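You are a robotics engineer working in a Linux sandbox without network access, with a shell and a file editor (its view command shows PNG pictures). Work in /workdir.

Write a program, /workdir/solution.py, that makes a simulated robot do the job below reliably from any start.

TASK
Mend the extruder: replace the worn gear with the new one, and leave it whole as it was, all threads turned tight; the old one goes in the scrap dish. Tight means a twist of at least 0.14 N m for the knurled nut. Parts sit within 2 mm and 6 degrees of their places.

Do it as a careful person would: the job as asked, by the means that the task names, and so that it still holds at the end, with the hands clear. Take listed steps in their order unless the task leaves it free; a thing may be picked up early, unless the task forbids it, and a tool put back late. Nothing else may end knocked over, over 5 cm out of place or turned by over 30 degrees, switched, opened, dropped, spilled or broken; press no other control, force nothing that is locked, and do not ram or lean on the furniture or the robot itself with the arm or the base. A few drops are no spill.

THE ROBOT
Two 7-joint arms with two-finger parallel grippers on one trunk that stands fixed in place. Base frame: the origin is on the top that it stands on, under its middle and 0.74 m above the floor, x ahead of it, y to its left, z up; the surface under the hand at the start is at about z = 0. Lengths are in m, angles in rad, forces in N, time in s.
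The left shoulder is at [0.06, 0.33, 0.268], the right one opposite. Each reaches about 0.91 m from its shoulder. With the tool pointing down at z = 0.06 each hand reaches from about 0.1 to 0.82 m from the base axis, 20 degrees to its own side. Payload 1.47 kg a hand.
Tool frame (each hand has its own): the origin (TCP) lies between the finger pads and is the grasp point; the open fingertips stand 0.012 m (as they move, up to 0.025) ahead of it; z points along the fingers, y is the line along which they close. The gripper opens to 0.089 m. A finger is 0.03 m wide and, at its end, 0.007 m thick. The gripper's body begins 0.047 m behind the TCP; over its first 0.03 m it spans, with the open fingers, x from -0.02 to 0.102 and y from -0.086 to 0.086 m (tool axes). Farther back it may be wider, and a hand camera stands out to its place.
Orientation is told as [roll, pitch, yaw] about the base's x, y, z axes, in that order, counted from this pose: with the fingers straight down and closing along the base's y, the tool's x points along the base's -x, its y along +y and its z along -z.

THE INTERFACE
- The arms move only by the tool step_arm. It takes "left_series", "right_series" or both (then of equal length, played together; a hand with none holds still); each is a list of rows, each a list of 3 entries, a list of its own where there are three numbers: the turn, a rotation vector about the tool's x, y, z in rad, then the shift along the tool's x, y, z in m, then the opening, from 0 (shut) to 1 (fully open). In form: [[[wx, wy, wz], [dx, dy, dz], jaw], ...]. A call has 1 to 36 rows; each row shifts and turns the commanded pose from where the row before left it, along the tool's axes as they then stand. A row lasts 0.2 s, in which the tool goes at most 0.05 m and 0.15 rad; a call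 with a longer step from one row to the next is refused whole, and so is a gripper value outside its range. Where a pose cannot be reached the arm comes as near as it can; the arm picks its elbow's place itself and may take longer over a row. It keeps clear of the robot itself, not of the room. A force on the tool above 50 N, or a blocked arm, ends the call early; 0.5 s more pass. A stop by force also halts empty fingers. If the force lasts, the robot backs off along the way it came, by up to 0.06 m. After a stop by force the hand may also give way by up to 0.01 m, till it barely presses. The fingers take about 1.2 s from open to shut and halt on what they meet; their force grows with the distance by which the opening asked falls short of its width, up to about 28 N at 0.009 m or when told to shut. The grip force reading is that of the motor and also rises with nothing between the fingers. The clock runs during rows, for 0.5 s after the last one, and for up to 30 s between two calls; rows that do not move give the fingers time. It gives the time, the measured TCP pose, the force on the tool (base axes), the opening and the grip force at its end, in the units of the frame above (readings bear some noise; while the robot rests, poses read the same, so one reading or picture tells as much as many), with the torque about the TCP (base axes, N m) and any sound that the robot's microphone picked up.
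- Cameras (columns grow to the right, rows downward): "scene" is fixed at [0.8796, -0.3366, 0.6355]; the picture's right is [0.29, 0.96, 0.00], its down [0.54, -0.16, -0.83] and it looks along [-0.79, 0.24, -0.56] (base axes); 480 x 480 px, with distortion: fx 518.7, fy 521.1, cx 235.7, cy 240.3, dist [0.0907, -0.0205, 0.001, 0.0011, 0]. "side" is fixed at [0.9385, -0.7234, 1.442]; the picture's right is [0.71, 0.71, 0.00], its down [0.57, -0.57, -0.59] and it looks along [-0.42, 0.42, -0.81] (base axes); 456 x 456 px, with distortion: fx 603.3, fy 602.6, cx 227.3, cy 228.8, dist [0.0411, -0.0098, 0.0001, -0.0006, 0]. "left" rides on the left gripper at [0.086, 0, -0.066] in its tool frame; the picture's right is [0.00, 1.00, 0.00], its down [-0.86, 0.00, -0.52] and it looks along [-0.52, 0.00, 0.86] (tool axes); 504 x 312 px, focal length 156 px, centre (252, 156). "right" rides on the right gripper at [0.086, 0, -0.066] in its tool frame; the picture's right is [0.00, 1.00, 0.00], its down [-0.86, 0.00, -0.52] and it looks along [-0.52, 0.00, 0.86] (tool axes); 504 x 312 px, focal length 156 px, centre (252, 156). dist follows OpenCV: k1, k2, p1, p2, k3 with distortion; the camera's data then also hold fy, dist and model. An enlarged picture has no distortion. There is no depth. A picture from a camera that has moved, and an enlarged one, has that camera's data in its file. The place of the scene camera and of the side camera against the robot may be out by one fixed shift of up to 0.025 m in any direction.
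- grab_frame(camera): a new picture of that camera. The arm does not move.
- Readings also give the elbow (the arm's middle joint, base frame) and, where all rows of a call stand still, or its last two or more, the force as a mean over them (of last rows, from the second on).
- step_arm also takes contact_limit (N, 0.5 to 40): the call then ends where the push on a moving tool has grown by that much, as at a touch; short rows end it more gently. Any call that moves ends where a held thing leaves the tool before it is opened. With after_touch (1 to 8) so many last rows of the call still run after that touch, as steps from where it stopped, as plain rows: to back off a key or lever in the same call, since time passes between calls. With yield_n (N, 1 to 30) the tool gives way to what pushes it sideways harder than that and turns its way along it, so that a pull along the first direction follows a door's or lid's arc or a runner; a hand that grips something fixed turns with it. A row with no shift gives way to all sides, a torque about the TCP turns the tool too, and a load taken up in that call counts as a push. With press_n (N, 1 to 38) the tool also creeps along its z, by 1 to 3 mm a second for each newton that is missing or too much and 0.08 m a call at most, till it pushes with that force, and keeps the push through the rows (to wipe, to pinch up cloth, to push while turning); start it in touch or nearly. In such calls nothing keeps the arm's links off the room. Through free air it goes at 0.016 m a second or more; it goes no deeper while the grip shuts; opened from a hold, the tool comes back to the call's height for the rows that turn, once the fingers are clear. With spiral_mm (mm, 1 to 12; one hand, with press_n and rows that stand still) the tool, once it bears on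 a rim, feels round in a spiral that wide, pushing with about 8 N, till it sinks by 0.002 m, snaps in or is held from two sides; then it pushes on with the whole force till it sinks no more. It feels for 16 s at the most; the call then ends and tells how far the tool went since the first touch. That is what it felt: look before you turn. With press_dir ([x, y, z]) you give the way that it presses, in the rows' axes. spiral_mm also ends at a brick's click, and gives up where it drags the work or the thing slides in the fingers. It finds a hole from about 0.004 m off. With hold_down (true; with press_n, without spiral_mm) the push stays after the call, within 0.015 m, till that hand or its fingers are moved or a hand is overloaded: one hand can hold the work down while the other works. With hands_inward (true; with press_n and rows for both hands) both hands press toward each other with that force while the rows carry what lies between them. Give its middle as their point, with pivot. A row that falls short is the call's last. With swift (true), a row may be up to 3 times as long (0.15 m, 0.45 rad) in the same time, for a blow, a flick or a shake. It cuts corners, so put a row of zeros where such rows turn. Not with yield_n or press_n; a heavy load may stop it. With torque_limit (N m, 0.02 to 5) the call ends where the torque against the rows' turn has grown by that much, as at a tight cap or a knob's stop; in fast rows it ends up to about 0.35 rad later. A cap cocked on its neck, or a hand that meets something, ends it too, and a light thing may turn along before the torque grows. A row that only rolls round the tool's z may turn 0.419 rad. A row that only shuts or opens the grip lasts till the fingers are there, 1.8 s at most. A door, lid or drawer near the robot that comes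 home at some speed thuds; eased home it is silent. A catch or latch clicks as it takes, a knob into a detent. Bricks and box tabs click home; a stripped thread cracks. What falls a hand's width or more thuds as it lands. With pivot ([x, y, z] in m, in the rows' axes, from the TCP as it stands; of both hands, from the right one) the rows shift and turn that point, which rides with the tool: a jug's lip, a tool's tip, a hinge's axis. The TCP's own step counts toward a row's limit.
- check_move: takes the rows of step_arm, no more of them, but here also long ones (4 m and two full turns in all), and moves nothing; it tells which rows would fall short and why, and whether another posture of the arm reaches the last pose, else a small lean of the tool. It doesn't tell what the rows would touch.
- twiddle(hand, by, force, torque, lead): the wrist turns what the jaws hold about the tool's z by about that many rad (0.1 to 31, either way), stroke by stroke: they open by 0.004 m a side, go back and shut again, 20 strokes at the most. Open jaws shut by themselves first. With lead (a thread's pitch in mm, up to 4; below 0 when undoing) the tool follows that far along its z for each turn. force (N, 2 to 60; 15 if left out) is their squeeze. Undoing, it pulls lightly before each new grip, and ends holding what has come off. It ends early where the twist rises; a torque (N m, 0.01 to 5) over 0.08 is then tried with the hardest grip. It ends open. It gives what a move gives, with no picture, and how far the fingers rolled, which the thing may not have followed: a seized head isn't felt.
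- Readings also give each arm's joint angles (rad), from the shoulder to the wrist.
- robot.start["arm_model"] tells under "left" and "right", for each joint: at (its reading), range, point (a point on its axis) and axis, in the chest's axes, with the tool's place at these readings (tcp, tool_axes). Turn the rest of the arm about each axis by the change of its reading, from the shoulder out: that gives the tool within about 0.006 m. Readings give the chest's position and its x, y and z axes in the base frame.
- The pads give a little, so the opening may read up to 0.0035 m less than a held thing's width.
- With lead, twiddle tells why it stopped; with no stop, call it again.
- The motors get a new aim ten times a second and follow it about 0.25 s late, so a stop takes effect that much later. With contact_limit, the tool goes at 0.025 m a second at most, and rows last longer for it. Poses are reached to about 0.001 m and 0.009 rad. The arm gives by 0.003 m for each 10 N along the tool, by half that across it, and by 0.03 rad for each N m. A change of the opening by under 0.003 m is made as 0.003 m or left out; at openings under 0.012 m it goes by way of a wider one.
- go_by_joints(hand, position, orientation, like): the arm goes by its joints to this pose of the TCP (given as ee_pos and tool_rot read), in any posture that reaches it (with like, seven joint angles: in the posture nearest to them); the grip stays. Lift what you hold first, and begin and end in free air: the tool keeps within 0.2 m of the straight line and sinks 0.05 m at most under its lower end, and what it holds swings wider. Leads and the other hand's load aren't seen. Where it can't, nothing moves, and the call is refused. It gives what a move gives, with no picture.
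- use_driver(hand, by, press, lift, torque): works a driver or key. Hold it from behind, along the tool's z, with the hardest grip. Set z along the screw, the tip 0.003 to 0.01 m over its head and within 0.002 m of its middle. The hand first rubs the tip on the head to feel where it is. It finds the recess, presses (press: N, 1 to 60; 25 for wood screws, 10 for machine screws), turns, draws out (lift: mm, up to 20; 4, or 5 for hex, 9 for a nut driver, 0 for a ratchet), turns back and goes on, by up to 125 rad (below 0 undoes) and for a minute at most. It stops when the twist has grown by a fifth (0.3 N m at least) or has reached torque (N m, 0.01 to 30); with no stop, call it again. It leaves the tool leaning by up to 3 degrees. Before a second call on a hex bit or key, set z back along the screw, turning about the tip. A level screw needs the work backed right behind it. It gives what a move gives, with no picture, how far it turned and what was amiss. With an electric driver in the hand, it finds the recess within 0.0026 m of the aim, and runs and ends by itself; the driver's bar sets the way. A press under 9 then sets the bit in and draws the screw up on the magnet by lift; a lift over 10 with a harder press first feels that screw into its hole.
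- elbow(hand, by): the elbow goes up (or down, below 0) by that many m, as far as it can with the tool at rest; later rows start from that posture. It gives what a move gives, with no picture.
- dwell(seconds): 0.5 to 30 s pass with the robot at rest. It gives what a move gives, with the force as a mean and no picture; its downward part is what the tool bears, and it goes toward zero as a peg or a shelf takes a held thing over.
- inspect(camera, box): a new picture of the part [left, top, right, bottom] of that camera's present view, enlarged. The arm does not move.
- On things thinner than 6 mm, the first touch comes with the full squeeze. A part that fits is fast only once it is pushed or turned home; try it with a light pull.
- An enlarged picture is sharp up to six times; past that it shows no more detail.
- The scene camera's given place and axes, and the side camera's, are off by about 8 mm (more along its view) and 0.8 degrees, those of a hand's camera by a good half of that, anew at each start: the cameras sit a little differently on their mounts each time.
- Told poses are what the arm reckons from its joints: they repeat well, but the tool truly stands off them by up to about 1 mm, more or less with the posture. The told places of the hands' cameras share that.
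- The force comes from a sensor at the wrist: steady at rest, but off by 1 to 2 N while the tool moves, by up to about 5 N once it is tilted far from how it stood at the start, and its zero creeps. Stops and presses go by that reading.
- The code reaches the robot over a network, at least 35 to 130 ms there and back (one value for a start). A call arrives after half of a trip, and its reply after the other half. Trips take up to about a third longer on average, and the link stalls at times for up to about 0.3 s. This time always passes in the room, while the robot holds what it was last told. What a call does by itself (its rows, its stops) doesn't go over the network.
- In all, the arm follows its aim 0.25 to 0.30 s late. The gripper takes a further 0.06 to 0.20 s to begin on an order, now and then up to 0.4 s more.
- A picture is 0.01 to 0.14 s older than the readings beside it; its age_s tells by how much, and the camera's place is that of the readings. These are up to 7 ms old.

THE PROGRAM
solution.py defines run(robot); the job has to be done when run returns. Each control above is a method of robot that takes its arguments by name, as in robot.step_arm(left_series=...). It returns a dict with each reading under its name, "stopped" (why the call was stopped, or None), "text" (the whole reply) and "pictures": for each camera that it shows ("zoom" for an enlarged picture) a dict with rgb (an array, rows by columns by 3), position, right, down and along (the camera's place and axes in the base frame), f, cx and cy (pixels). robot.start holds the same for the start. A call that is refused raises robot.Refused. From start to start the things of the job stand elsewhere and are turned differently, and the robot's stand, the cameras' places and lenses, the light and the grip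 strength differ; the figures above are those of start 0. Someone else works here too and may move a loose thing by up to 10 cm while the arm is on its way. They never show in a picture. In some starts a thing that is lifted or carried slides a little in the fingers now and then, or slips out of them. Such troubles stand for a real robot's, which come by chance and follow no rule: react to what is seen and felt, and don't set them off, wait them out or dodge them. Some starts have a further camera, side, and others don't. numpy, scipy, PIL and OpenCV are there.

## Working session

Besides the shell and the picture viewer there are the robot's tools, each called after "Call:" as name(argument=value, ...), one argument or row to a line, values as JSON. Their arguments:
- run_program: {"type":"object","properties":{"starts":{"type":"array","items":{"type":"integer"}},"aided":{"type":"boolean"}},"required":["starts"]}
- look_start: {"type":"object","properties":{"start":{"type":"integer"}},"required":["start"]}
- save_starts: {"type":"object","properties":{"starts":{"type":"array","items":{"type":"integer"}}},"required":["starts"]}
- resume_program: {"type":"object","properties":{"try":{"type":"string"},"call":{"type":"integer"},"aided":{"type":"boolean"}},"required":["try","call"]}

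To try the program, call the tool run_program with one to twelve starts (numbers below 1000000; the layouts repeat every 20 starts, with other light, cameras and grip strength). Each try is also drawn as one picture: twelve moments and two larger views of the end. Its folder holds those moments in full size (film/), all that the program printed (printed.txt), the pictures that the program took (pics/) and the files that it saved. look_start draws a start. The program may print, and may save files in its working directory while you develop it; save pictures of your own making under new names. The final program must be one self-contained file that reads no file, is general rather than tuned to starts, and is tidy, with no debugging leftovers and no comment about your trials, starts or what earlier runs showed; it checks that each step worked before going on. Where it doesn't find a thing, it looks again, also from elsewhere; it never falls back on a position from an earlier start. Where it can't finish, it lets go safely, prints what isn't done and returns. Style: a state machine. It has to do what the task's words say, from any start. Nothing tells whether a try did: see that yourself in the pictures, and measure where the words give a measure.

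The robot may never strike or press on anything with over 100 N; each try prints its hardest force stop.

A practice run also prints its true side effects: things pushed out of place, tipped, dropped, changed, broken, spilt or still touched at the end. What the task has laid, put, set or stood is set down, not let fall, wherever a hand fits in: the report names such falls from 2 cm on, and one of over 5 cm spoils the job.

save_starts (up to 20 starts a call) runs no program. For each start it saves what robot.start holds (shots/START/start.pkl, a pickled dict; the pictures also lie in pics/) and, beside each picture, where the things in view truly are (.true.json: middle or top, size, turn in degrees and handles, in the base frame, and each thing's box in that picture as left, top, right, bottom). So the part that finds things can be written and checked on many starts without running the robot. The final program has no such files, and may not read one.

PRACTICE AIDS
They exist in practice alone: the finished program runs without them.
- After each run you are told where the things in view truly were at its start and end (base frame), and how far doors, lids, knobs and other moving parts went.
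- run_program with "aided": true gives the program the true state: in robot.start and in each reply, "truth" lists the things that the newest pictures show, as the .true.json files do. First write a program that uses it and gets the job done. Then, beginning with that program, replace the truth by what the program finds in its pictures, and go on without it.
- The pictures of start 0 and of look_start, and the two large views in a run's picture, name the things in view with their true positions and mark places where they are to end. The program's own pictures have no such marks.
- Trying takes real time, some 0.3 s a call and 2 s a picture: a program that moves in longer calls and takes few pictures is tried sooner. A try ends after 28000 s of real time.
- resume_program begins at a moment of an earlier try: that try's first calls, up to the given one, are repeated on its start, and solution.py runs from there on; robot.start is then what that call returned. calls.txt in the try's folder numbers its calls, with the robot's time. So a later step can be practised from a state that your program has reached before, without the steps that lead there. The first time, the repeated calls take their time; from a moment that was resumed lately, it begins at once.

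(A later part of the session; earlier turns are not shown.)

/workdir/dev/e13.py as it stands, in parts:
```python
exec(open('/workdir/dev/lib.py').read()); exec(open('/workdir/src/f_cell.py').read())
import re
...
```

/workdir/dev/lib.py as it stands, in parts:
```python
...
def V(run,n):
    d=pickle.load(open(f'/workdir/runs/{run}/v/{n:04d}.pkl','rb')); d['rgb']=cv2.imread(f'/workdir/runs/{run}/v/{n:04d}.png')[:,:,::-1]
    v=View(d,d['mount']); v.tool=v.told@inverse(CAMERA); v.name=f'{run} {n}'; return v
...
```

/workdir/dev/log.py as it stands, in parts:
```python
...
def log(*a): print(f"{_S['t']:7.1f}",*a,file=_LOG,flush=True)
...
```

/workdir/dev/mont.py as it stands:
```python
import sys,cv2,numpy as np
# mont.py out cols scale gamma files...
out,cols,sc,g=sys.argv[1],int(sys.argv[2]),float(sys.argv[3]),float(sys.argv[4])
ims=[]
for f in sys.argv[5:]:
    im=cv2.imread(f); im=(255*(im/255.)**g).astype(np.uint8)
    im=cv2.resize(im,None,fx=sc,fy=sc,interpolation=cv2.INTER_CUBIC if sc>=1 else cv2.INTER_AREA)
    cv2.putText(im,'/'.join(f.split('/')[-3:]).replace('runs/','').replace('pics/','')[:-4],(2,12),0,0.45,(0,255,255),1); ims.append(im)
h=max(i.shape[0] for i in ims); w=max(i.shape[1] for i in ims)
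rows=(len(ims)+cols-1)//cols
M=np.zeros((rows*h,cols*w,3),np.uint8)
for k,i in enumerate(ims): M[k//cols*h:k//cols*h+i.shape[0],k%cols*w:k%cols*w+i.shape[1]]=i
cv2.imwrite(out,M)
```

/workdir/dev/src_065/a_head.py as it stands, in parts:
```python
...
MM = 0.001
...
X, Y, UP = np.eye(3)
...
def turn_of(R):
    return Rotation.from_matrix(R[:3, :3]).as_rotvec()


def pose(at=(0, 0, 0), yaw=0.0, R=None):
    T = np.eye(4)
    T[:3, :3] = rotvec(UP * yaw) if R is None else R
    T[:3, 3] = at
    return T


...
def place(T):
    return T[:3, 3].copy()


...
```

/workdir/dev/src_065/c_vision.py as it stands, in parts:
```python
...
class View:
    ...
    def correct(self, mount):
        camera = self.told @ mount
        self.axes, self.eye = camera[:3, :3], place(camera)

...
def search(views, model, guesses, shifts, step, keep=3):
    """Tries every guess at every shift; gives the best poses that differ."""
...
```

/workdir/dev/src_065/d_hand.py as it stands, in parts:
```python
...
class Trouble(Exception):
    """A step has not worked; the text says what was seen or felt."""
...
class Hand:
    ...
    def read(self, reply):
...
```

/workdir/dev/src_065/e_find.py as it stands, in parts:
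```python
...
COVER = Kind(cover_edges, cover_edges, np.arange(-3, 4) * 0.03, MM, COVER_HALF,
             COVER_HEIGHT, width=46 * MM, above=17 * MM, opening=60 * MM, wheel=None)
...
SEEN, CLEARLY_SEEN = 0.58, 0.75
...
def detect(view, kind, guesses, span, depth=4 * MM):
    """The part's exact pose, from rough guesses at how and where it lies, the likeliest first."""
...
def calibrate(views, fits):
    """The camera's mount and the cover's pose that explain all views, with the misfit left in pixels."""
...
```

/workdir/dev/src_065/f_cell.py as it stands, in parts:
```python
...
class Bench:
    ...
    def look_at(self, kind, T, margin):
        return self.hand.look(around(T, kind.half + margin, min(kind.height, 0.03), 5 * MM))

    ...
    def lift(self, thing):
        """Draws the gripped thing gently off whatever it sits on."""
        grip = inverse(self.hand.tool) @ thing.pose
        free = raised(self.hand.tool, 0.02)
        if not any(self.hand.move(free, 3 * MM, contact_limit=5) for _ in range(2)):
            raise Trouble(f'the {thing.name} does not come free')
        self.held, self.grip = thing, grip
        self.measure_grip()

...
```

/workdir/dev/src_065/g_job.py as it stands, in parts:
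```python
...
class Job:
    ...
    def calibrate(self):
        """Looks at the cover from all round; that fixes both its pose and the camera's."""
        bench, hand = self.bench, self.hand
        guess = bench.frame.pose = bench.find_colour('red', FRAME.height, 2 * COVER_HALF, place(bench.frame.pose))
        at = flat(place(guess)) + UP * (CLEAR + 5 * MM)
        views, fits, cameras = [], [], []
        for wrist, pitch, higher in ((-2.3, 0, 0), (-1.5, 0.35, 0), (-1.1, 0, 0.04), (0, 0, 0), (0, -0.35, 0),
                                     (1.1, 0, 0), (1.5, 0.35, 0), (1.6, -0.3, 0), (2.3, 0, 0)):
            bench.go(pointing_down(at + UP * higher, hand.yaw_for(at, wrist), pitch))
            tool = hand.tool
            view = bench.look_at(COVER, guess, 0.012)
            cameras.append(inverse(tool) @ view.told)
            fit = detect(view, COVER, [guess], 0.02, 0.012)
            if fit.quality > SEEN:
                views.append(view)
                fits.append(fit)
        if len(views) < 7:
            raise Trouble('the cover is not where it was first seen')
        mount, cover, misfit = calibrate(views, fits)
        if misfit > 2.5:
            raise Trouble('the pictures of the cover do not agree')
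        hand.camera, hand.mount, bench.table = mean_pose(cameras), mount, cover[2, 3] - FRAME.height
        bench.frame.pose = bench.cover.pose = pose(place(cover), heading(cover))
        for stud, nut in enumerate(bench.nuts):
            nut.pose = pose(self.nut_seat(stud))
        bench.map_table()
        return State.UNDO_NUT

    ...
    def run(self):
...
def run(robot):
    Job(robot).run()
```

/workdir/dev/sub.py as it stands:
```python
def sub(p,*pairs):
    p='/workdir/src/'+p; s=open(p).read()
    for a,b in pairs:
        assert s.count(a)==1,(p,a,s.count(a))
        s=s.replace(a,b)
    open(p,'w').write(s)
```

View /workdir/runs/065_start153/film.png

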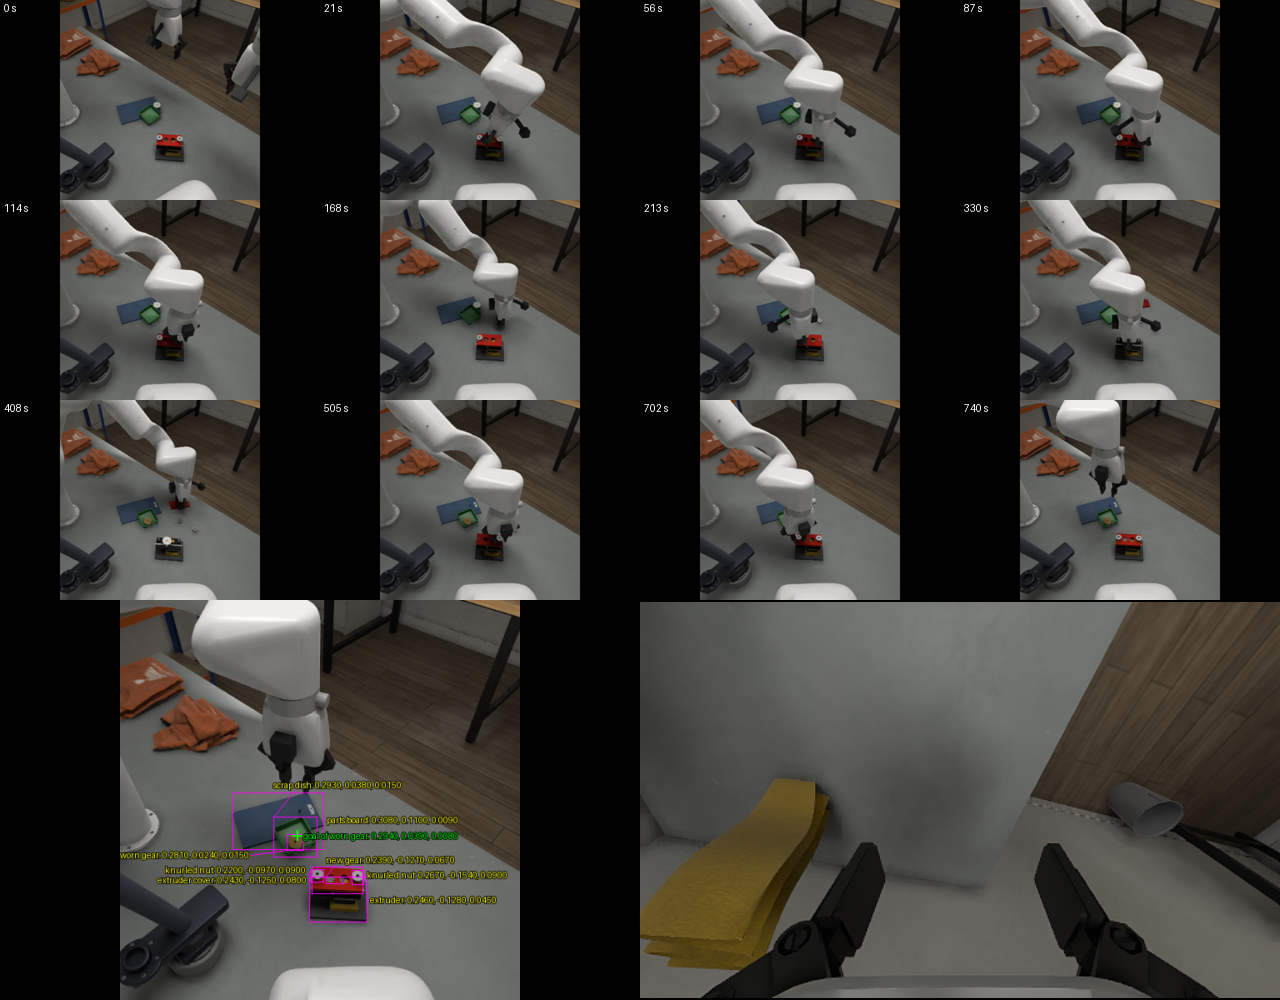

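Call:
run_program(
  starts=[160,161,163,164,165,166,167,168,169,170,171,172],
)

```text
start 160: the program ran to its end; ended at 788 s after 553 calls; force stops 0; side effects: none; picture: runs/066_start160/film.png
truly, at the start (base frame, m): extruder middle [0.271, -0.154, 0.045], turned 110.0 degrees; new gear middle [0.434, 0.092, 0.015], turned 76.0 degrees; extruder cover middle [0.269, -0.15, 0.08], turned 110.0 degrees; knurled nut middle [0.282, -0.185, 0.09], turned 110.0 degrees; knurled nut middle [0.256, -0.115, 0.09], turned 110.0 degrees; worn gear middle [0.267, -0.145, 0.067], turned 110.0 degrees; scrap dish top [0.332, 0.079, 0.01], turned 135.0 degrees; scrap dish middle [0.332, 0.079, 0.017], turned -45.0 degrees; parts board middle [0.409, 0.098, 0.009], turned 87.0 degrees
truly, at the end (base frame, m): extruder middle [0.269, -0.154, 0.045], turned 110.0 degrees; new gear middle [0.266, -0.145, 0.067], turned 33.0 degrees; extruder cover middle [0.268, -0.151, 0.08], turned 110.0 degrees; knurled nut middle [0.28, -0.185, 0.09], turned 97.0 degrees; knurled nut middle [0.255, -0.115, 0.09], turned -148.0 degrees; worn gear middle [0.332, 0.077, 0.019], turned 175.0 degrees; scrap dish top [0.332, 0.079, 0.01], turned 135.0 degrees; scrap dish middle [0.332, 0.079, 0.017], turned -45.0 degrees; parts board middle [0.409, 0.098, 0.009], turned 87.0 degrees
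fit_gear: a finger met something beside the new gear
The extruder is mended.

start 161: the program ran to its end; ended at 732 s after 531 calls; force stops 0; side effects: none; picture: runs/066_start161/film.png
truly, at the start (base frame, m): extruder middle [0.214, -0.116, 0.045], turned 52.0 degrees; new gear middle [0.313, 0.089, 0.015], turned 116.0 degrees; extruder cover middle [0.217, -0.113, 0.08], turned 52.0 degrees; knurled nut middle [0.194, -0.142, 0.09], turned 52.0 degrees; knurled nut middle [0.239, -0.084, 0.09], turned 52.0 degrees; worn gear middle [0.22, -0.108, 0.067], turned 52.0 degrees; scrap dish top [0.242, 0.044, 0.01], turned -54.0 degrees; parts board middle [0.264, 0.064, 0.009], turned 116.0 degrees; scrap dish middle [0.242, 0.044, 0.017], turned 126.0 degrees
truly, at the end (base frame, m): extruder middle [0.213, -0.114, 0.045], turned 53.0 degrees; new gear middle [0.219, -0.106, 0.067], turned -21.0 degrees; extruder cover middle [0.215, -0.11, 0.08], turned 53.0 degrees; knurled nut middle [0.193, -0.14, 0.09], turned 157.0 degrees; knurled nut middle [0.237, -0.081, 0.09], turned 86.0 degrees; worn gear middle [0.241, 0.044, 0.019], turned 73.0 degrees; scrap dish top [0.242, 0.044, 0.01], turned -54.0 degrees; scrap dish middle [0.242, 0.044, 0.017], turned 126.0 degrees; parts board middle [0.264, 0.064, 0.009], turned 116.0 degrees
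The extruder is mended.

start 163: the program ran to its end; ended at 713 s after 547 calls; force stops 0; side effects: none; picture: runs/066_start163/film.png
truly, at the start (base frame, m): extruder middle [0.381, -0.181, 0.045], turned 105.0 degrees; new gear middle [0.389, 0.016, 0.015], turned -85.0 degrees; extruder cover middle [0.38, -0.177, 0.08], turned 105.0 degrees; knurled nut middle [0.389, -0.213, 0.09], turned 105.0 degrees; knurled nut middle [0.37, -0.141, 0.09], turned 105.0 degrees; worn gear middle [0.378, -0.171, 0.067], turned 105.0 degrees; scrap dish top [0.264, 0.047, 0.01], turned -112.0 degrees; parts board middle [0.305, 0.03, 0.009], turned 68.0 degrees; scrap dish middle [0.264, 0.047, 0.017], turned 68.0 degrees
truly, at the end (base frame, m): extruder middle [0.38, -0.18, 0.045], turned 105.0 degrees; new gear middle [0.378, -0.171, 0.067], turned -29.0 degrees; extruder cover middle [0.38, -0.176, 0.08], turned 105.0 degrees; knurled nut middle [0.389, -0.212, 0.09], turned 168.0 degrees; knurled nut middle [0.37, -0.141, 0.09], turned 78.0 degrees; worn gear middle [0.264, 0.047, 0.019], turned 18.0 degrees; scrap dish top [0.264, 0.047, 0.01], turned -112.0 degrees; scrap dish middle [0.264, 0.047, 0.017], turned 68.0 degrees; parts board middle [0.305, 0.03, 0.009], turned 68.0 degrees; orange t-shirt middle [0.285, 0.466, 0.026], its own corners (two of the hem, then the upper outer ends) [[0.374, 0.419, 0.002], [0.257, 0.537, 0.002], [0.238, 0.515, 0.016], [0.308, 0.392, 0.001]], the middle of its top edge [0.177, 0.53, 0.008], 20% lying open
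The extruder is mended.

start 164: the program ran to its end; ended at 819 s after 586 calls; force stops 0; side effects: none; picture: runs/066_start164/film.png
truly, at the start (base frame, m): extruder middle [0.362, -0.018, 0.045], turned 176.0 degrees; new gear middle [0.306, 0.195, 0.009], turned 108.0 degrees; extruder cover middle [0.358, -0.018, 0.08], turned 176.0 degrees; knurled nut middle [0.395, -0.021, 0.09], turned 176.0 degrees; knurled nut middle [0.322, -0.015, 0.09], turned 176.0 degrees; worn gear middle [0.352, -0.018, 0.067], turned 176.0 degrees; scrap dish top [0.196, 0.152, 0.01], turned -81.0 degrees; parts board middle [0.209, 0.195, 0.009], turned 135.0 degrees; scrap dish middle [0.196, 0.152, 0.017], turned 99.0 degrees
truly, at the end (base frame, m): extruder middle [0.362, -0.017, 0.045], turned 178.0 degrees; new gear middle [0.351, -0.017, 0.067], turned 44.0 degrees; extruder cover middle [0.358, -0.017, 0.08], turned 178.0 degrees; knurled nut middle [0.395, -0.018, 0.09], turned 137.0 degrees; knurled nut middle [0.321, -0.015, 0.09], turned 141.0 degrees; worn gear middle [0.196, 0.152, 0.019], turned -126.0 degrees; scrap dish top [0.196, 0.153, 0.01], turned -81.0 degrees; scrap dish middle [0.196, 0.153, 0.017], turned 99.0 degrees; parts board middle [0.209, 0.195, 0.009], turned 135.0 degrees
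start_nut: stopped in row 9 (right hand): the held thing left the tool; the commanded pose is now the measured one
The extruder is mended.

start 165: the program ran to its end; ended at 733 s after 556 calls; force stops 0; side effects: none; picture: runs/066_start165/film.png
truly, at the start (base frame, m): extruder middle [0.262, -0.18, 0.045], turned 39.0 degrees; new gear middle [0.301, 0.043, 0.015], turned -18.0 degrees; extruder cover middle [0.265, -0.177, 0.08], turned 39.0 degrees; knurled nut middle [0.236, -0.2, 0.09], turned 39.0 degrees; knurled nut middle [0.293, -0.154, 0.09], turned 39.0 degrees; worn gear middle [0.269, -0.173, 0.067], turned 39.0 degrees; scrap dish top [0.212, 0.022, 0.01], turned 148.0 degrees; parts board middle [0.239, 0.011, 0.009], turned 114.0 degrees; scrap dish middle [0.212, 0.022, 0.017], turned -32.0 degrees
truly, at the end (base frame, m): extruder middle [0.262, -0.177, 0.045], turned 40.0 degrees; new gear middle [0.27, -0.17, 0.067], turned -18.0 degrees; extruder cover middle [0.266, -0.174, 0.08], turned 40.0 degrees; knurled nut middle [0.237, -0.198, 0.09], turned 116.0 degrees; knurled nut middle [0.293, -0.15, 0.09], turned 29.0 degrees; worn gear middle [0.212, 0.022, 0.019], turned 94.0 degrees; scrap dish top [0.212, 0.022, 0.01], turned 148.0 degrees; scrap dish middle [0.212, 0.022, 0.017], turned -32.0 degrees; parts board middle [0.239, 0.011, 0.009], turned 114.0 degrees
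fit_cover: the cover does not come free
The extruder is mended.

start 166: the program ran to its end; ended at 824 s after 568 calls; force stops 0; side effects: none; picture: runs/066_start166/film.png
truly, at the start (base frame, m): extruder middle [0.267, -0.045, 0.045], turned -179.0 degrees; new gear middle [0.353, 0.145, 0.01], turned 147.0 degrees; extruder cover middle [0.263, -0.045, 0.08], turned -179.0 degrees; knurled nut middle [0.3, -0.045, 0.09], turned -179.0 degrees; knurled nut middle [0.226, -0.046, 0.09], turned -179.0 degrees; worn gear middle [0.257, -0.046, 0.067], turned -179.0 degrees; scrap dish top [0.168, 0.084, 0.009], turned 33.0 degrees; parts board middle [0.246, 0.15, 0.009], turned 93.0 degrees; scrap dish middle [0.168, 0.083, 0.016], turned -147.0 degrees
truly, at the end (base frame, m): extruder middle [0.266, -0.047, 0.045], turned -178.0 degrees; new gear middle [0.256, -0.047, 0.067], turned -39.0 degrees; extruder cover middle [0.262, -0.047, 0.08], turned -178.0 degrees; knurled nut middle [0.299, -0.046, 0.09], turned -101.0 degrees; knurled nut middle [0.225, -0.048, 0.09], turned 156.0 degrees; worn gear middle [0.167, 0.082, 0.018], turned 167.0 degrees; scrap dish top [0.169, 0.085, 0.009], turned 33.0 degrees; scrap dish middle [0.169, 0.084, 0.016], turned -147.0 degrees; parts board middle [0.246, 0.15, 0.009], turned 93.0 degrees; orange t-shirt middle [0.235, 0.566, 0.026], its own corners (two of the hem, then the upper outer ends) [[0.324, 0.519, 0.002], [0.207, 0.637, 0.002], [0.188, 0.615, 0.016], [0.258, 0.492, 0.001]], the middle of its top edge [0.127, 0.63, 0.008], 20% lying open
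park_nut: stopped in row 22 (right hand): the held thing left the tool; the commanded pose is now the measured one
fit_gear: the new gear did not lie well in the fingers
The extruder is mended.

start 167: the program ran to its end; ended at 733 s after 523 calls; force stops 0; side effects: none; picture: runs/066_start167/film.png
truly, at the start (base frame, m): extruder middle [0.423, -0.081, 0.045], turned 111.0 degrees; new gear middle [0.384, 0.174, 0.015], turned 91.0 degrees; extruder cover middle [0.421, -0.077, 0.08], turned 111.0 degrees; knurled nut middle [0.434, -0.112, 0.09], turned 111.0 degrees; knurled nut middle [0.408, -0.042, 0.09], turned 111.0 degrees; worn gear middle [0.419, -0.071, 0.067], turned 111.0 degrees; scrap dish top [0.238, 0.119, 0.01], turned -123.0 degrees; parts board middle [0.329, 0.174, 0.009], turned 91.0 degrees; scrap dish middle [0.238, 0.119, 0.017], turned 57.0 degrees
truly, at the end (base frame, m): extruder middle [0.422, -0.083, 0.045], turned 107.0 degrees; new gear middle [0.419, -0.074, 0.067], turned 142.0 degrees; extruder cover middle [0.421, -0.08, 0.08], turned 107.0 degrees; knurled nut middle [0.431, -0.115, 0.09], turned 148.0 degrees; knurled nut middle [0.409, -0.044, 0.09], turned -85.0 degrees; worn gear middle [0.238, 0.118, 0.019], turned 109.0 degrees; scrap dish top [0.238, 0.119, 0.01], turned -122.0 degrees; scrap dish middle [0.238, 0.119, 0.017], turned 58.0 degrees; orange t-shirt middle [0.335, 0.566, 0.026], its own corners (two of the hem, then the upper outer ends) [[0.424, 0.519, 0.002], [0.307, 0.637, 0.002], [0.288, 0.615, 0.016], [0.357, 0.492, 0.001]], the middle of its top edge [0.227, 0.63, 0.008], 20% lying open; parts board middle [0.329, 0.174, 0.009], turned 91.0 degrees
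The extruder is mended.

start 168: the program ran to its end; ended at 730 s after 536 calls; force stops 0; side effects: none; picture: runs/066_start168/film.png
truly, at the start (base frame, m): extruder middle [0.356, -0.181, 0.045], turned 61.0 degrees; new gear middle [0.444, 0.119, 0.015], turned -150.0 degrees; extruder cover middle [0.358, -0.177, 0.08], turned 61.0 degrees; knurled nut middle [0.34, -0.21, 0.09], turned 61.0 degrees; knurled nut middle [0.376, -0.145, 0.09], turned 61.0 degrees; worn gear middle [0.36, -0.172, 0.067], turned 61.0 degrees; scrap dish top [0.329, 0.038, 0.01], turned 84.0 degrees; scrap dish middle [0.329, 0.038, 0.017], turned -96.0 degrees; parts board middle [0.361, 0.097, 0.009], turned 108.0 degrees
truly, at the end (base frame, m): extruder middle [0.352, -0.179, 0.045], turned 60.0 degrees; new gear middle [0.356, -0.171, 0.067], turned 121.0 degrees; extruder cover middle [0.353, -0.176, 0.08], turned 60.0 degrees; knurled nut middle [0.335, -0.208, 0.09], turned -94.0 degrees; knurled nut middle [0.372, -0.144, 0.09], turned -176.0 degrees; worn gear middle [0.328, 0.037, 0.019], turned 133.0 degrees; scrap dish top [0.329, 0.038, 0.01], turned 84.0 degrees; scrap dish middle [0.329, 0.038, 0.017], turned -96.0 degrees; parts board middle [0.361, 0.097, 0.009], turned 108.0 degrees
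The extruder is mended.

start 169: the program ran to its end; ended at 779 s after 572 calls; force stops 0; side effects: none; picture: runs/066_start169/film.png
truly, at the start (base frame, m): extruder middle [0.345, -0.126, 0.045], turned 106.0 degrees; new gear middle [0.474, 0.128, 0.015], turned -137.0 degrees; extruder cover middle [0.344, -0.122, 0.08], turned 106.0 degrees; knurled nut middle [0.354, -0.158, 0.09], turned 106.0 degrees; knurled nut middle [0.333, -0.087, 0.09], turned 106.0 degrees; worn gear middle [0.342, -0.116, 0.067], turned 106.0 degrees; scrap dish top [0.302, 0.133, 0.01], turned 97.0 degrees; parts board middle [0.393, 0.165, 0.009], turned 83.0 degrees; scrap dish middle [0.302, 0.133, 0.017], turned -83.0 degrees
truly, at the end (base frame, m): extruder middle [0.342, -0.128, 0.045], turned 109.0 degrees; new gear middle [0.338, -0.118, 0.067], turned -79.0 degrees; extruder cover middle [0.34, -0.123, 0.08], turned 110.0 degrees; knurled nut middle [0.353, -0.159, 0.09], turned 72.0 degrees; knurled nut middle [0.328, -0.089, 0.09], turned 125.0 degrees; worn gear middle [0.302, 0.132, 0.019], turned 48.0 degrees; scrap dish top [0.302, 0.133, 0.01], turned 97.0 degrees; scrap dish middle [0.302, 0.133, 0.017], turned -83.0 degrees; orange t-shirt middle [0.385, 0.566, 0.026], its own corners (two of the hem, then the upper outer ends) [[0.474, 0.519, 0.002], [0.357, 0.637, 0.002], [0.338, 0.615, 0.016], [0.408, 0.492, 0.001]], the middle of its top edge [0.277, 0.63, 0.008], 20% lying open; parts board middle [0.393, 0.165, 0.009], turned 83.0 degrees
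park_nut: stopped in row 26 (right hand): the held thing left the tool; the commanded pose is now the measured one
The extruder is mended.

start 170: the program ran to its end; ended at 743 s after 531 calls; force stops 0; side effects: none; picture: runs/066_start170/film.png
truly, at the start (base frame, m): extruder middle [0.4, -0.118, 0.045], turned 32.0 degrees; new gear middle [0.407, 0.12, 0.015], turned 144.0 degrees; extruder cover middle [0.403, -0.116, 0.08], turned 32.0 degrees; knurled nut middle [0.372, -0.136, 0.09], turned 32.0 degrees; knurled nut middle [0.435, -0.097, 0.09], turned 32.0 degrees; worn gear middle [0.408, -0.113, 0.067], turned 32.0 degrees; scrap dish top [0.282, 0.12, 0.009], turned 134.0 degrees; scrap dish middle [0.282, 0.121, 0.016], turned -46.0 degrees; parts board middle [0.33, 0.077, 0.009], turned 118.0 degrees
truly, at the end (base frame, m): extruder middle [0.399, -0.119, 0.045], turned 32.0 degrees; new gear middle [0.408, -0.114, 0.067], turned 120.0 degrees; extruder cover middle [0.403, -0.118, 0.08], turned 32.0 degrees; knurled nut middle [0.371, -0.137, 0.09], turned 104.0 degrees; knurled nut middle [0.434, -0.098, 0.09], turned 168.0 degrees; worn gear middle [0.281, 0.149, 0.015], turned 83.0 degrees; scrap dish top [0.286, 0.131, 0.008], turned 123.0 degrees; scrap dish middle [0.286, 0.132, 0.015], turned -57.0 degrees; parts board middle [0.331, 0.077, 0.009], turned 118.0 degrees; orange t-shirt middle [0.335, 0.516, 0.026], its own corners (two of the hem, then the upper outer ends) [[0.424, 0.469, 0.002], [0.307, 0.587, 0.002], [0.288, 0.565, 0.016], [0.358, 0.442, 0.001]], the middle of its top edge [0.227, 0.58, 0.008], 20% lying open
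The extruder is mended.

start 171: the program ran to its end; ended at 716 s after 545 calls; force stops 0; side effects: none; picture: runs/066_start171/film.png
truly, at the start (base frame, m): extruder middle [0.34, -0.141, 0.045], turned 8.0 degrees; new gear middle [0.351, 0.049, 0.015], turned -104.0 degrees; extruder cover middle [0.344, -0.14, 0.08], turned 8.0 degrees; knurled nut middle [0.307, -0.145, 0.09], turned 8.0 degrees; knurled nut middle [0.381, -0.135, 0.09], turned 8.0 degrees; worn gear middle [0.35, -0.139, 0.067], turned 8.0 degrees; scrap dish top [0.244, 0.023, 0.01], turned -96.0 degrees; parts board middle [0.309, 0.009, 0.009], turned 71.0 degrees; scrap dish middle [0.244, 0.023, 0.017], turned 84.0 degrees
truly, at the end (base frame, m): extruder middle [0.339, -0.141, 0.045], turned 10.0 degrees; new gear middle [0.349, -0.139, 0.067], turned -146.0 degrees; extruder cover middle [0.344, -0.141, 0.08], turned 10.0 degrees; knurled nut middle [0.307, -0.147, 0.09], turned 22.0 degrees; knurled nut middle [0.38, -0.134, 0.09], turned 52.0 degrees; worn gear middle [0.244, 0.023, 0.019], turned 39.0 degrees; scrap dish top [0.244, 0.023, 0.01], turned -96.0 degrees; scrap dish middle [0.244, 0.023, 0.017], turned 84.0 degrees; parts board middle [0.309, 0.009, 0.009], turned 71.0 degrees; orange t-shirt middle [0.285, 0.466, 0.026], its own corners (two of the hem, then the upper outer ends) [[0.374, 0.419, 0.002], [0.257, 0.537, 0.002], [0.238, 0.515, 0.016], [0.307, 0.392, 0.001]], the middle of its top edge [0.177, 0.53, 0.008], 20% lying open
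The extruder is mended.

start 172: the program ran to its end; ended at 972 s after 630 calls; force stops 0; side effects: none; picture: runs/066_start172/film.png
truly, at the start (base frame, m): extruder middle [0.363, -0.046, 0.045], turned 91.0 degrees; new gear middle [0.44, 0.177, 0.009], turned 28.0 degrees; extruder cover middle [0.363, -0.042, 0.08], turned 91.0 degrees; knurled nut middle [0.364, -0.079, 0.09], turned 91.0 degrees; knurled nut middle [0.362, -0.005, 0.09], turned 91.0 degrees; worn gear middle [0.363, -0.036, 0.067], turned 91.0 degrees; scrap dish top [0.338, 0.105, 0.01], turned 54.0 degrees; parts board middle [0.371, 0.113, 0.009], turned 73.0 degrees; scrap dish middle [0.338, 0.105, 0.017], turned -126.0 degrees; orange t-shirt middle [0.335, 0.566, 0.026], its own corners (two of the hem, then the upper outer ends) [[0.424, 0.519, 0.002], [0.307, 0.637, 0.002], [0.288, 0.615, 0.016], [0.358, 0.492, 0.001]], the middle of its top edge [0.227, 0.63, 0.008], 20% lying open
truly, at the end (base frame, m): extruder middle [0.362, -0.047, 0.045], turned 91.0 degrees; new gear middle [0.362, -0.037, 0.067], turned 62.0 degrees; extruder cover middle [0.362, -0.043, 0.08], turned 91.0 degrees; knurled nut middle [0.362, -0.08, 0.09], turned -86.0 degrees; knurled nut middle [0.361, -0.006, 0.09], turned 132.0 degrees; worn gear middle [0.338, 0.105, 0.019], turned 103.0 degrees; scrap dish top [0.338, 0.105, 0.01], turned 54.0 degrees; scrap dish middle [0.338, 0.105, 0.017], turned -126.0 degrees; parts board middle [0.371, 0.113, 0.009], turned 73.0 degrees; orange t-shirt middle [0.335, 0.566, 0.026], its own corners (two of the hem, then the upper outer ends) [[0.424, 0.519, 0.002], [0.307, 0.637, 0.002], [0.288, 0.615, 0.016], [0.358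, 0.492, 0.001]], the middle of its top edge [0.227, 0.63, 0.008], 20% lying open
calibrate: the cover is not where it was first seen
calibrate: the cover is not where it was first seen
undo_nut: the nut has not come off yet
park_nut: stopped in row 22 (right hand): the held thing left the tool; the commanded pose is now the measured one
start_nut: the nut does not stand between the fingers
The extruder is mended.
```

```bash
cd /workdir; grep "detect COVER\|calibrated\|patch red v[1-9]\|TROUBLE" runs/066_start172/log.txt | sed 's/  */ /g' | cut -c1-100 | head -38 | awk '{print $1,$2,$4,$5,$6,$7,$8,$9}' | paste - - ; python3 dev/mont.py /tmp/m172.png 3 0.9 1.0 runs/066_start172/v/00{03,04,05,06,07,08,09,10,11}.png; for r in runs/06[2-6]*; do echo -n "$(grep -m9 'detect COVER' $r/log.txt | awk '{print substr($5,2)}' | sort | sed -n 3p) "; done
```

```text
6.6 patch v1 q0.87 [357.39 -36.66 83.7 ]	6.6 patch v2 q0.86 [357.64 -36.38 83.7 ]
12.9 detect v3 q0.67 [365.14 -46.75 66.46] yaw	16.3 detect v4 q0.77 [372.35 -48.05 69.81] yaw
18.5 detect v5 q0.81 [368.26 -42.66 66.85] yaw	21.1 detect v6 q0.61 [368.5 -37.47 71.56] yaw
23.2 detect v7 q0.49 [369.91 -39.34 75.69] yaw	26.9 detect v8 q0.50 [354.95 -19.22 80.82] yaw
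29.6 detect v9 q0.74 [355.01 -35.34 69.35] yaw	32.3 detect v10 q0.48 [353.29 -41.35 76.28] yaw
35.4 detect v11 q0.73 [357.42 -43.71 67.88] yaw	35.4 TROUBLE Trouble('the cover is not where it
39.3 patch v12 q0.87 [357.84 -34.94 83.7 ]	39.3 patch v13 q0.87 [357.86 -35.02 83.7 ]
45.6 detect v14 q0.65 [365.13 -46.54 66.33] yaw	48.9 detect v15 q0.77 [372.28 -48.52 69.84] yaw
51.1 detect v16 q0.81 [368.16 -42.49 67.07] yaw	53.7 detect v17 q0.59 [369.07 -37.37 72.82] yaw
55.8 detect v18 q0.50 [372.96 -38.31 78.41] yaw	59.5 detect v19 q0.51 [355.96 -35.02 77.82] yaw
62.1 detect v20 q0.73 [354.49 -35.41 70.24] yaw	64.8 detect v21 q0.48 [357.51 -40.87 76.98] yaw
67.9 detect v22 q0.71 [357.53 -44.21 68.05] yaw	67.9 TROUBLE Trouble('the cover is not where it
71.6 patch v23 q0.87 [357.99 -34.58 83.7 ]	71.6 patch v24 q0.87 [357.92 -34.79 83.7 ]
78.0 detect v25 q0.66 [365.08 -46.76 66.25] yaw	81.2 detect v26 q0.72 [372.14 -48.02 69.57] yaw
83.8 detect v27 q0.80 [368.5 -43.02 67.05] yaw	86.8 detect v28 q0.60 [368.82 -37.49 72.15] yaw
89.0 detect v29 q0.50 [370.46 -38.58 77.65] yaw	92.7 detect v30 q0.62 [359.42 -38. 69.2 ]
95.3 detect v31 q0.73 [355.84 -35.32 69.99] yaw	97.9 detect v32 q0.48 [346.63 -38.96 83.44] yaw
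101.0 detect v33 q0.78 [357.85 -44.01 67.91] yaw	101.0 calibrated 2.26 11.89 -11.75] [-0.0045 -0.0048 -0.0025]
241.7 TROUBLE Trouble('the nut has not come off	282.2 TROUBLE Trouble('stopped in row 22 (right hand):
0.87 0.77 0.81 0.85 0.78 0.86 0.79 0.82 0.82 0.83 0.79 0.86  0.77 0.81 0.74 0.85 0.87 0.77 0.84 0.86 0.87 0.78 0.82 0.80 0.77 0.80 0.76 0.81 0.83 0.85 0.83 0.83 0.83 0.81 0.81 0.86 0.84 0.88 0.82 0.86 0.82 0.88 0.76 0.84 0.73 0.86 0.84 0.50 
```

View /tmp/m172.png

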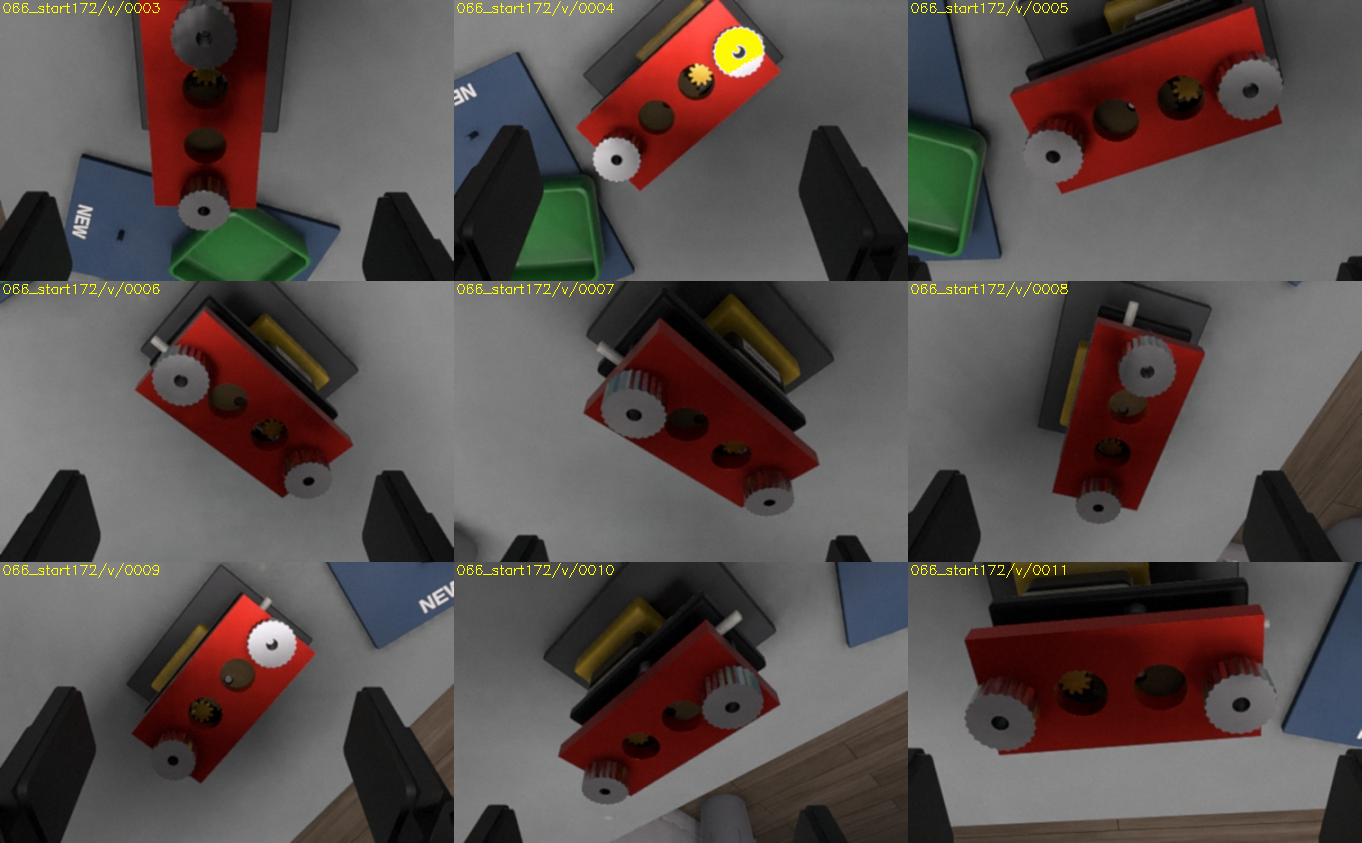

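```bash
cd /workdir; grep -h "calibrated" runs/066_start172/log.txt; grep "accept nut" runs/066_start172/log.txt | head -12 | awk '{print $(NF-6),$(NF-5)}' | tr '\n' ' '; echo; grep -h "calibrated" runs/0[4-6]*/log.txt | sed 's/.*calibrated \[//; s/\].*//' | python3 -c "
import sys,numpy as np
A=np.loadtxt(sys.stdin); print(len(A),A.mean(0).round(1),A.std(0).round(1),np.sort(np.linalg.norm(A,axis=1))[-8:].round(1))"
cat > dev/e26.py <<'E'
exec(open('/workdir/dev/lib.py').read())
import re
CAMERA=np.eye(4)
def test(run,first,shift=None):
    t=open(f'/workdir/runs/{run}/log.txt').read()
    m=re.search(rf'patch red v{first-1} q\S+ \[(.*?)\] yaw (\S+)',t); guess=pose(np.array(m.group(1).split(),float)*MM,np.radians(float(m.group(2))))
    for name,gs in (('old',[guess]),('new',[raised(guess,dz) for dz in (0,-.016,.016)])):
        views=[V(run,n) for n in range(first,first+9)]; t0=time.time()
        if shift is not None:
            for v in views: v.told=v.told@pose(np.array(shift)*MM); v.correct(np.eye(4))
        fits=[detect(v,COVER,gs,0.02 if name=='old' else 0.03,0.012) for v in views]
        ok=[i for i,f in enumerate(fits) if f.quality>SEEN]
        s=''
        if len(ok)>3:
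            M,T,mis=calibrate([views[i] for i in ok],[fits[i] for i in ok]); s=f'{np.round(place(M)*1000,1)} {np.round(turn_of(M)*1000,1)} {np.round(place(T)*1000,1)} {mis:.2f}'
        print(run[-3:],shift,name,np.round([f.quality for f in fits],2),s,f'{time.time()-t0:.0f}s')
def raised(T,by): return pose(UP*by)@T
if __name__=='__main__':
    test('066_start172',3); test('066_start172',25); test('066_start171',3); test('066_start171',3,(0,-14,14)); test('066_start170',3,(14,10,-10)); test('065_start162',3,(0,0,18))
E
python3 dev/e26.py
```

```text
  101.0    calibrated [  2.26  11.89 -11.75] [-0.0045 -0.0048 -0.0025] [363.32 -42.6   83.29] yaw 91.6 tilt [0.2 0.1] misfit 1.00
96.48] yaw 96.45] yaw -80.35 97.45] -80.43 98.19] -80.7 98.87] -80.91 99.51] -81.42 100.33] -81.17 99.79] ] yaw -80.79 100.82] -81.57 102.09] -81.2 101.43] 
142 [ 0.  -0.4 -0.8] [2.9 3.1 5.6] [12.9 13.  13.3 13.8 14.4 14.5 14.8 16.9]
172 None old [0.67 0.78 0.73 0.6  0.48 0.5  0.75 0.47 0.74] [  2.8  13.5 -12.6] [ 1.1 -7.2  1.4] [363.2 -42.5  84.3] 1.09 6s
172 None new [0.67 0.78 0.81 0.83 0.8  0.76 0.76 0.8  0.83] [  2.5  12.3 -12.5] [-3.2 -5.   3.4] [363.1 -42.6  83.6] 0.52 4s
172 None old [0.66 0.74 0.8  0.6  0.51 0.62 0.73 0.49 0.74] [  2.2  11.8 -11.7] [-4.7 -4.4 -3.6] [363.3 -42.6  83.2] 1.08 6s
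172 None new [0.66 0.74 0.8  0.81 0.81 0.78 0.75 0.84 0.82] [  2.8  11.1 -11.9] [-8.3 -7.5  0.4] [363.2 -42.5  83. ] 0.50 5s
171 None old [0.87 0.93 0.92 0.9  0.93 0.84 0.91 0.82 0.78] [ 0.1  0.4 -4.5] [  0.6 -12.2   3.3] [ 343.9 -139.5   84. ] 0.57 2s
171 None new [0.87 0.93 0.92 0.9  0.93 0.84 0.91 0.82 0.78] [ 0.1  0.4 -4.5] [  0.6 -12.2   3.3] [ 343.9 -139.5   84. ] 0.57 4s
171 (0, -14, 14) old [0.51 0.68 0.64 0.5  0.49 0.55 0.62 0.48 0.56]  6s
171 (0, -14, 14) new [0.87 0.93 0.91 0.9  0.93 0.84 0.91 0.82 0.78] [  0.1  14.4 -18.5] [  0.6 -12.2   3.4] [ 343.9 -139.5   84. ] 0.55 4s
170 (14, 10, -10) old [0.75 0.92 0.91 0.56 0.49 0.87 0.91 0.57 0.79] [-9.2 -9.8 11.8] [ 4.4 -4.7  3.1] [ 402.8 -115.7   83.9] 0.35 3s
170 (14, 10, -10) new [0.93 0.92 0.91 0.86 0.92 0.87 0.91 0.79 0.86] [-9.8 -9.5 11.9] [ 6.7 -1.8 -1. ] [ 402.9 -115.7   83.7] 0.46 4s
162 (0, 0, 18) old [0.51 0.5  0.59 0.51 0.51 0.62 0.47 0.41 0.57]  6s
162 (0, 0, 18) new [0.89 0.91 0.88 0.84 0.88 0.82 0.88 0.86 0.88] [ -1.   -4.6 -30.5] [-1.3  9.   5.8] [ 279.5 -214.4   82.5] 0.36 4s
```

```bash
cd /workdir; python3 - <<'E'
import sys; sys.path.insert(0,'dev')
from sub import sub
sub('g_job.py',("""            view = bench.look_at(COVER, guess, 0.012)
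""","""            view = bench.look_at(COVER, guess, 0.016)
"""),("detect(view, COVER, [guess], 0.02, 0.012)","detect(view, COVER, [raised(guess, by) for by in (0, -0.016, 0.016)], 0.03, 0.012)"))
E
dev/sh 066_start172 196 283 210 | grep -v " z \[" | cut -c1-200 | head -60; dev/tr 066_start165 8
```

```text
 241.7 . r [363.2 -80.4 116.4] y-2.26 wr0.21 F [-0.4 0.1 -0.3] w 0.0336 ['fingers rolled: -13.998', 'strokes: 6']
 241.7 TROUBLE undo_nut Trouble('the nut has not come off yet')
 241.7 STATE recover 0
 242.7 . r [363.2 -80.4 116.3] y-2.26 wr0.21 F [-0.5 0. -0.1] w 0.0416 
 244.5 . r [362.6 -80.3 145.6] y-2.26 wr0.23 F [-0.1 0.2 -0.4] w 0.0416 
 244.5 STATE undo_nut 0
 246.2 . r [363.9 -43.8 144.5] y-2.38 wr0.02 F [-0.3 0. -0.2] w 0.0416 
 246.2 accept cover v46 True q0.78 [362.51 -43.63 83.94] yaw 90.3 tilt [-1.3 -0.8]
 248.0 . r [362.6 -78.7 145.7] y-2.44 wr0.05 F [-0.1 0. 0. ] w 0.0416 
 248.0 accept nut v47 True q0.91 [362.57 -80.68 101. ] yaw 55.9 tilt [ 0.1 -0.3]
 249.3 . r [362.7 -78.8 145.6] y-2.45 wr0.04 F [-0.2 -0.2 -0.4] w 0.0336 
 250.3 . r [363.1 -81.1 144.8] y-2.44 wr0.06 F [-0.2 -0.2 -0.4] w 0.0336 
 251.1 . r [362. -80.8 140.4] y-2.44 wr0.06 F [-0.4 -0.1 -0.6] w 0.0336 
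 252.8 . r [362.8 -80.4 116.6] y-2.45 wr0.03 F [-0.4 0.1 -0.2] w 0.0336 
 252.8 accept nut v48 True q0.94 [362.72 -80.79 100.82] yaw 56.1 tilt [-0.3 -0.1]
 253.8 . r [362.8 -80.6 115.5] y-2.45 wr0.03 F [-0.4 0. -0.2] w 0.0336 
 255.2 . r [362.8 -80.5 115.5] y-2.45 wr0.04 F [-0.3 -0.2 0. ] w 0.0309 
 257.4 . r [362.7 -80.8 115.2] y1.35 wr-2.43 F [-0.2 -0.1 -0.2] w 0.0309 
 257.4 accept nut v49 True q0.88 [362.78 -81.57 102.09] yaw 56.1 tilt [-0. 0.4]
 258.4 . r [362.8 -80.8 117.3] y1.35 wr-2.44 F [-0.2 0.1 0. ] w 0.0309 
 259.7 . r [362.7 -80.6 117.3] y1.35 wr-2.44 F [-0.6 0.2 -0.5] w 0.0221 
 261.0 . r [362.7 -80.6 117.3] y1.35 wr-2.44 F [-0.2 0. -0.6] w 0.0309 
 262.5 . r [362.6 -80.7 117.1] y2.59 wr-1.20 F [-0.1 0.2 -0.5] w 0.0309 
 262.5 accept nut v50 True q0.91 [362.99 -81.2 101.43] yaw 55.7 tilt [-0.7 -0.2]
 263.6 . r [364.1 -81.7 116.2] y2.59 wr-1.21 F [-0.1 0.1 -0.4] w 0.0309 
 265.1 . r [364.2 -81.5 116.3] y2.59 wr-1.21 F [ 2.6 0.6 -0.3] w 0.0216 
 274.2 . r [361.7 -81.1 121.8] y0.15 wr2.62 F [-0.5 0. -0.6] w 0.0212 it has come off its thread and is still held ['fingers rolled: -3.84', 'strokes: 2']
 275.0 . r [361.6 -81.1 121.6] y0.15 wr2.62 F [-0.5 0.2 -0.6] w 0.0212 
 277.1 . r [361.9 -80.7 142.3] y0.15 wr2.63 F [-0.3 -0.1 -0.5] w 0.0212 
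 277.1 grip nut v51 True q0.86 [ 1.16 0.06 -14.99] yaw -2.1 tilt [0.7 0.2] | at [362.71 -80.9 127.67]
 277.1 STATE park_nut 0
 277.1 spot nut [ 0.415 -0.185 -0.0004]
 277.1 CARRY nut [362. -81. 143.] -> [ 416. -185. 63.]
 282.2 . r [ 409. -163.9 63.2] y-2.61 wr0.07 F [-0.1 0.1 -0.1] w 0.0 r 22  the held thing left the tool 
 282.2 TROUBLE park_nut Trouble the held thing left the tool; the commanded pose is now the measured one')
 282.2 STATE recover 0
 397.5 . l [ 323.6 -284.5 145. ] y2.01 wr-0.06 ex0.13 F [ 0.4 -1.3 -0.5] w 0.0599 
 402.0 . l [ 323.3 -283. 47.8] y2.02 wr-0.09 ex0.13 F [ 0.5 -1.4 -0.4] w 0.0599 
 403.6 . l [ 323.4 -285.1 24.2] y2.01 wr-0.09 ex0.14 F [ 0.2 -1.2 -0.3] w 0.0599 
 403.6 accept cover v73 True q0.89 [ 323.81 -284. 6.37] yaw 115.3 tilt [-0. -0.1]
 404.5 . l [ 323.7 -283.6 23.1] y2.01 wr-0.09 ex0.14 F [ 0.7 -1.1 -0.3] w 0.0599 
 406.4 . l [ 324.3 -282.8 23.4] y2.01 wr-0.09 ex0.14 F [ 0.6 -1.3 0.5] w 0.0459 
 408.8 . l [ 324.1 -282.9 43.6] y2.01 wr-0.09 ex0.14 F [ 0.4 -1.6 -0.4] w 0.0305 r 7  the held thing left the tool 
 409.2 . l [ 324.1 -282.8 43.5] y2.01 wr-0.09 ex0.14 F [ 0.3 -1.4 -0.5] w 0.0 r 1  the held thing left the tool 
 409.2 TROUBLE fit_cover Trouble('the cover does not come free')
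```

```bash
cd /workdir; python3 - <<'E'
import sys; sys.path.insert(0,'dev')
from sub import sub
sub('f_cell.py',("raise Trouble(f'the {thing.name} does not come free')","raise Trouble(f'while lifting the {thing.name}: {self.hand.stopped}')"))
sub('g_job.py',("raise Trouble('the cover is not where it was first seen')","raise Trouble('the cover is not seen clearly from enough sides')"))
E
dev/build.sh; awk 'length>120' src/*.py; cp -r src dev/src_067
```

```text
1782 solution.py
```

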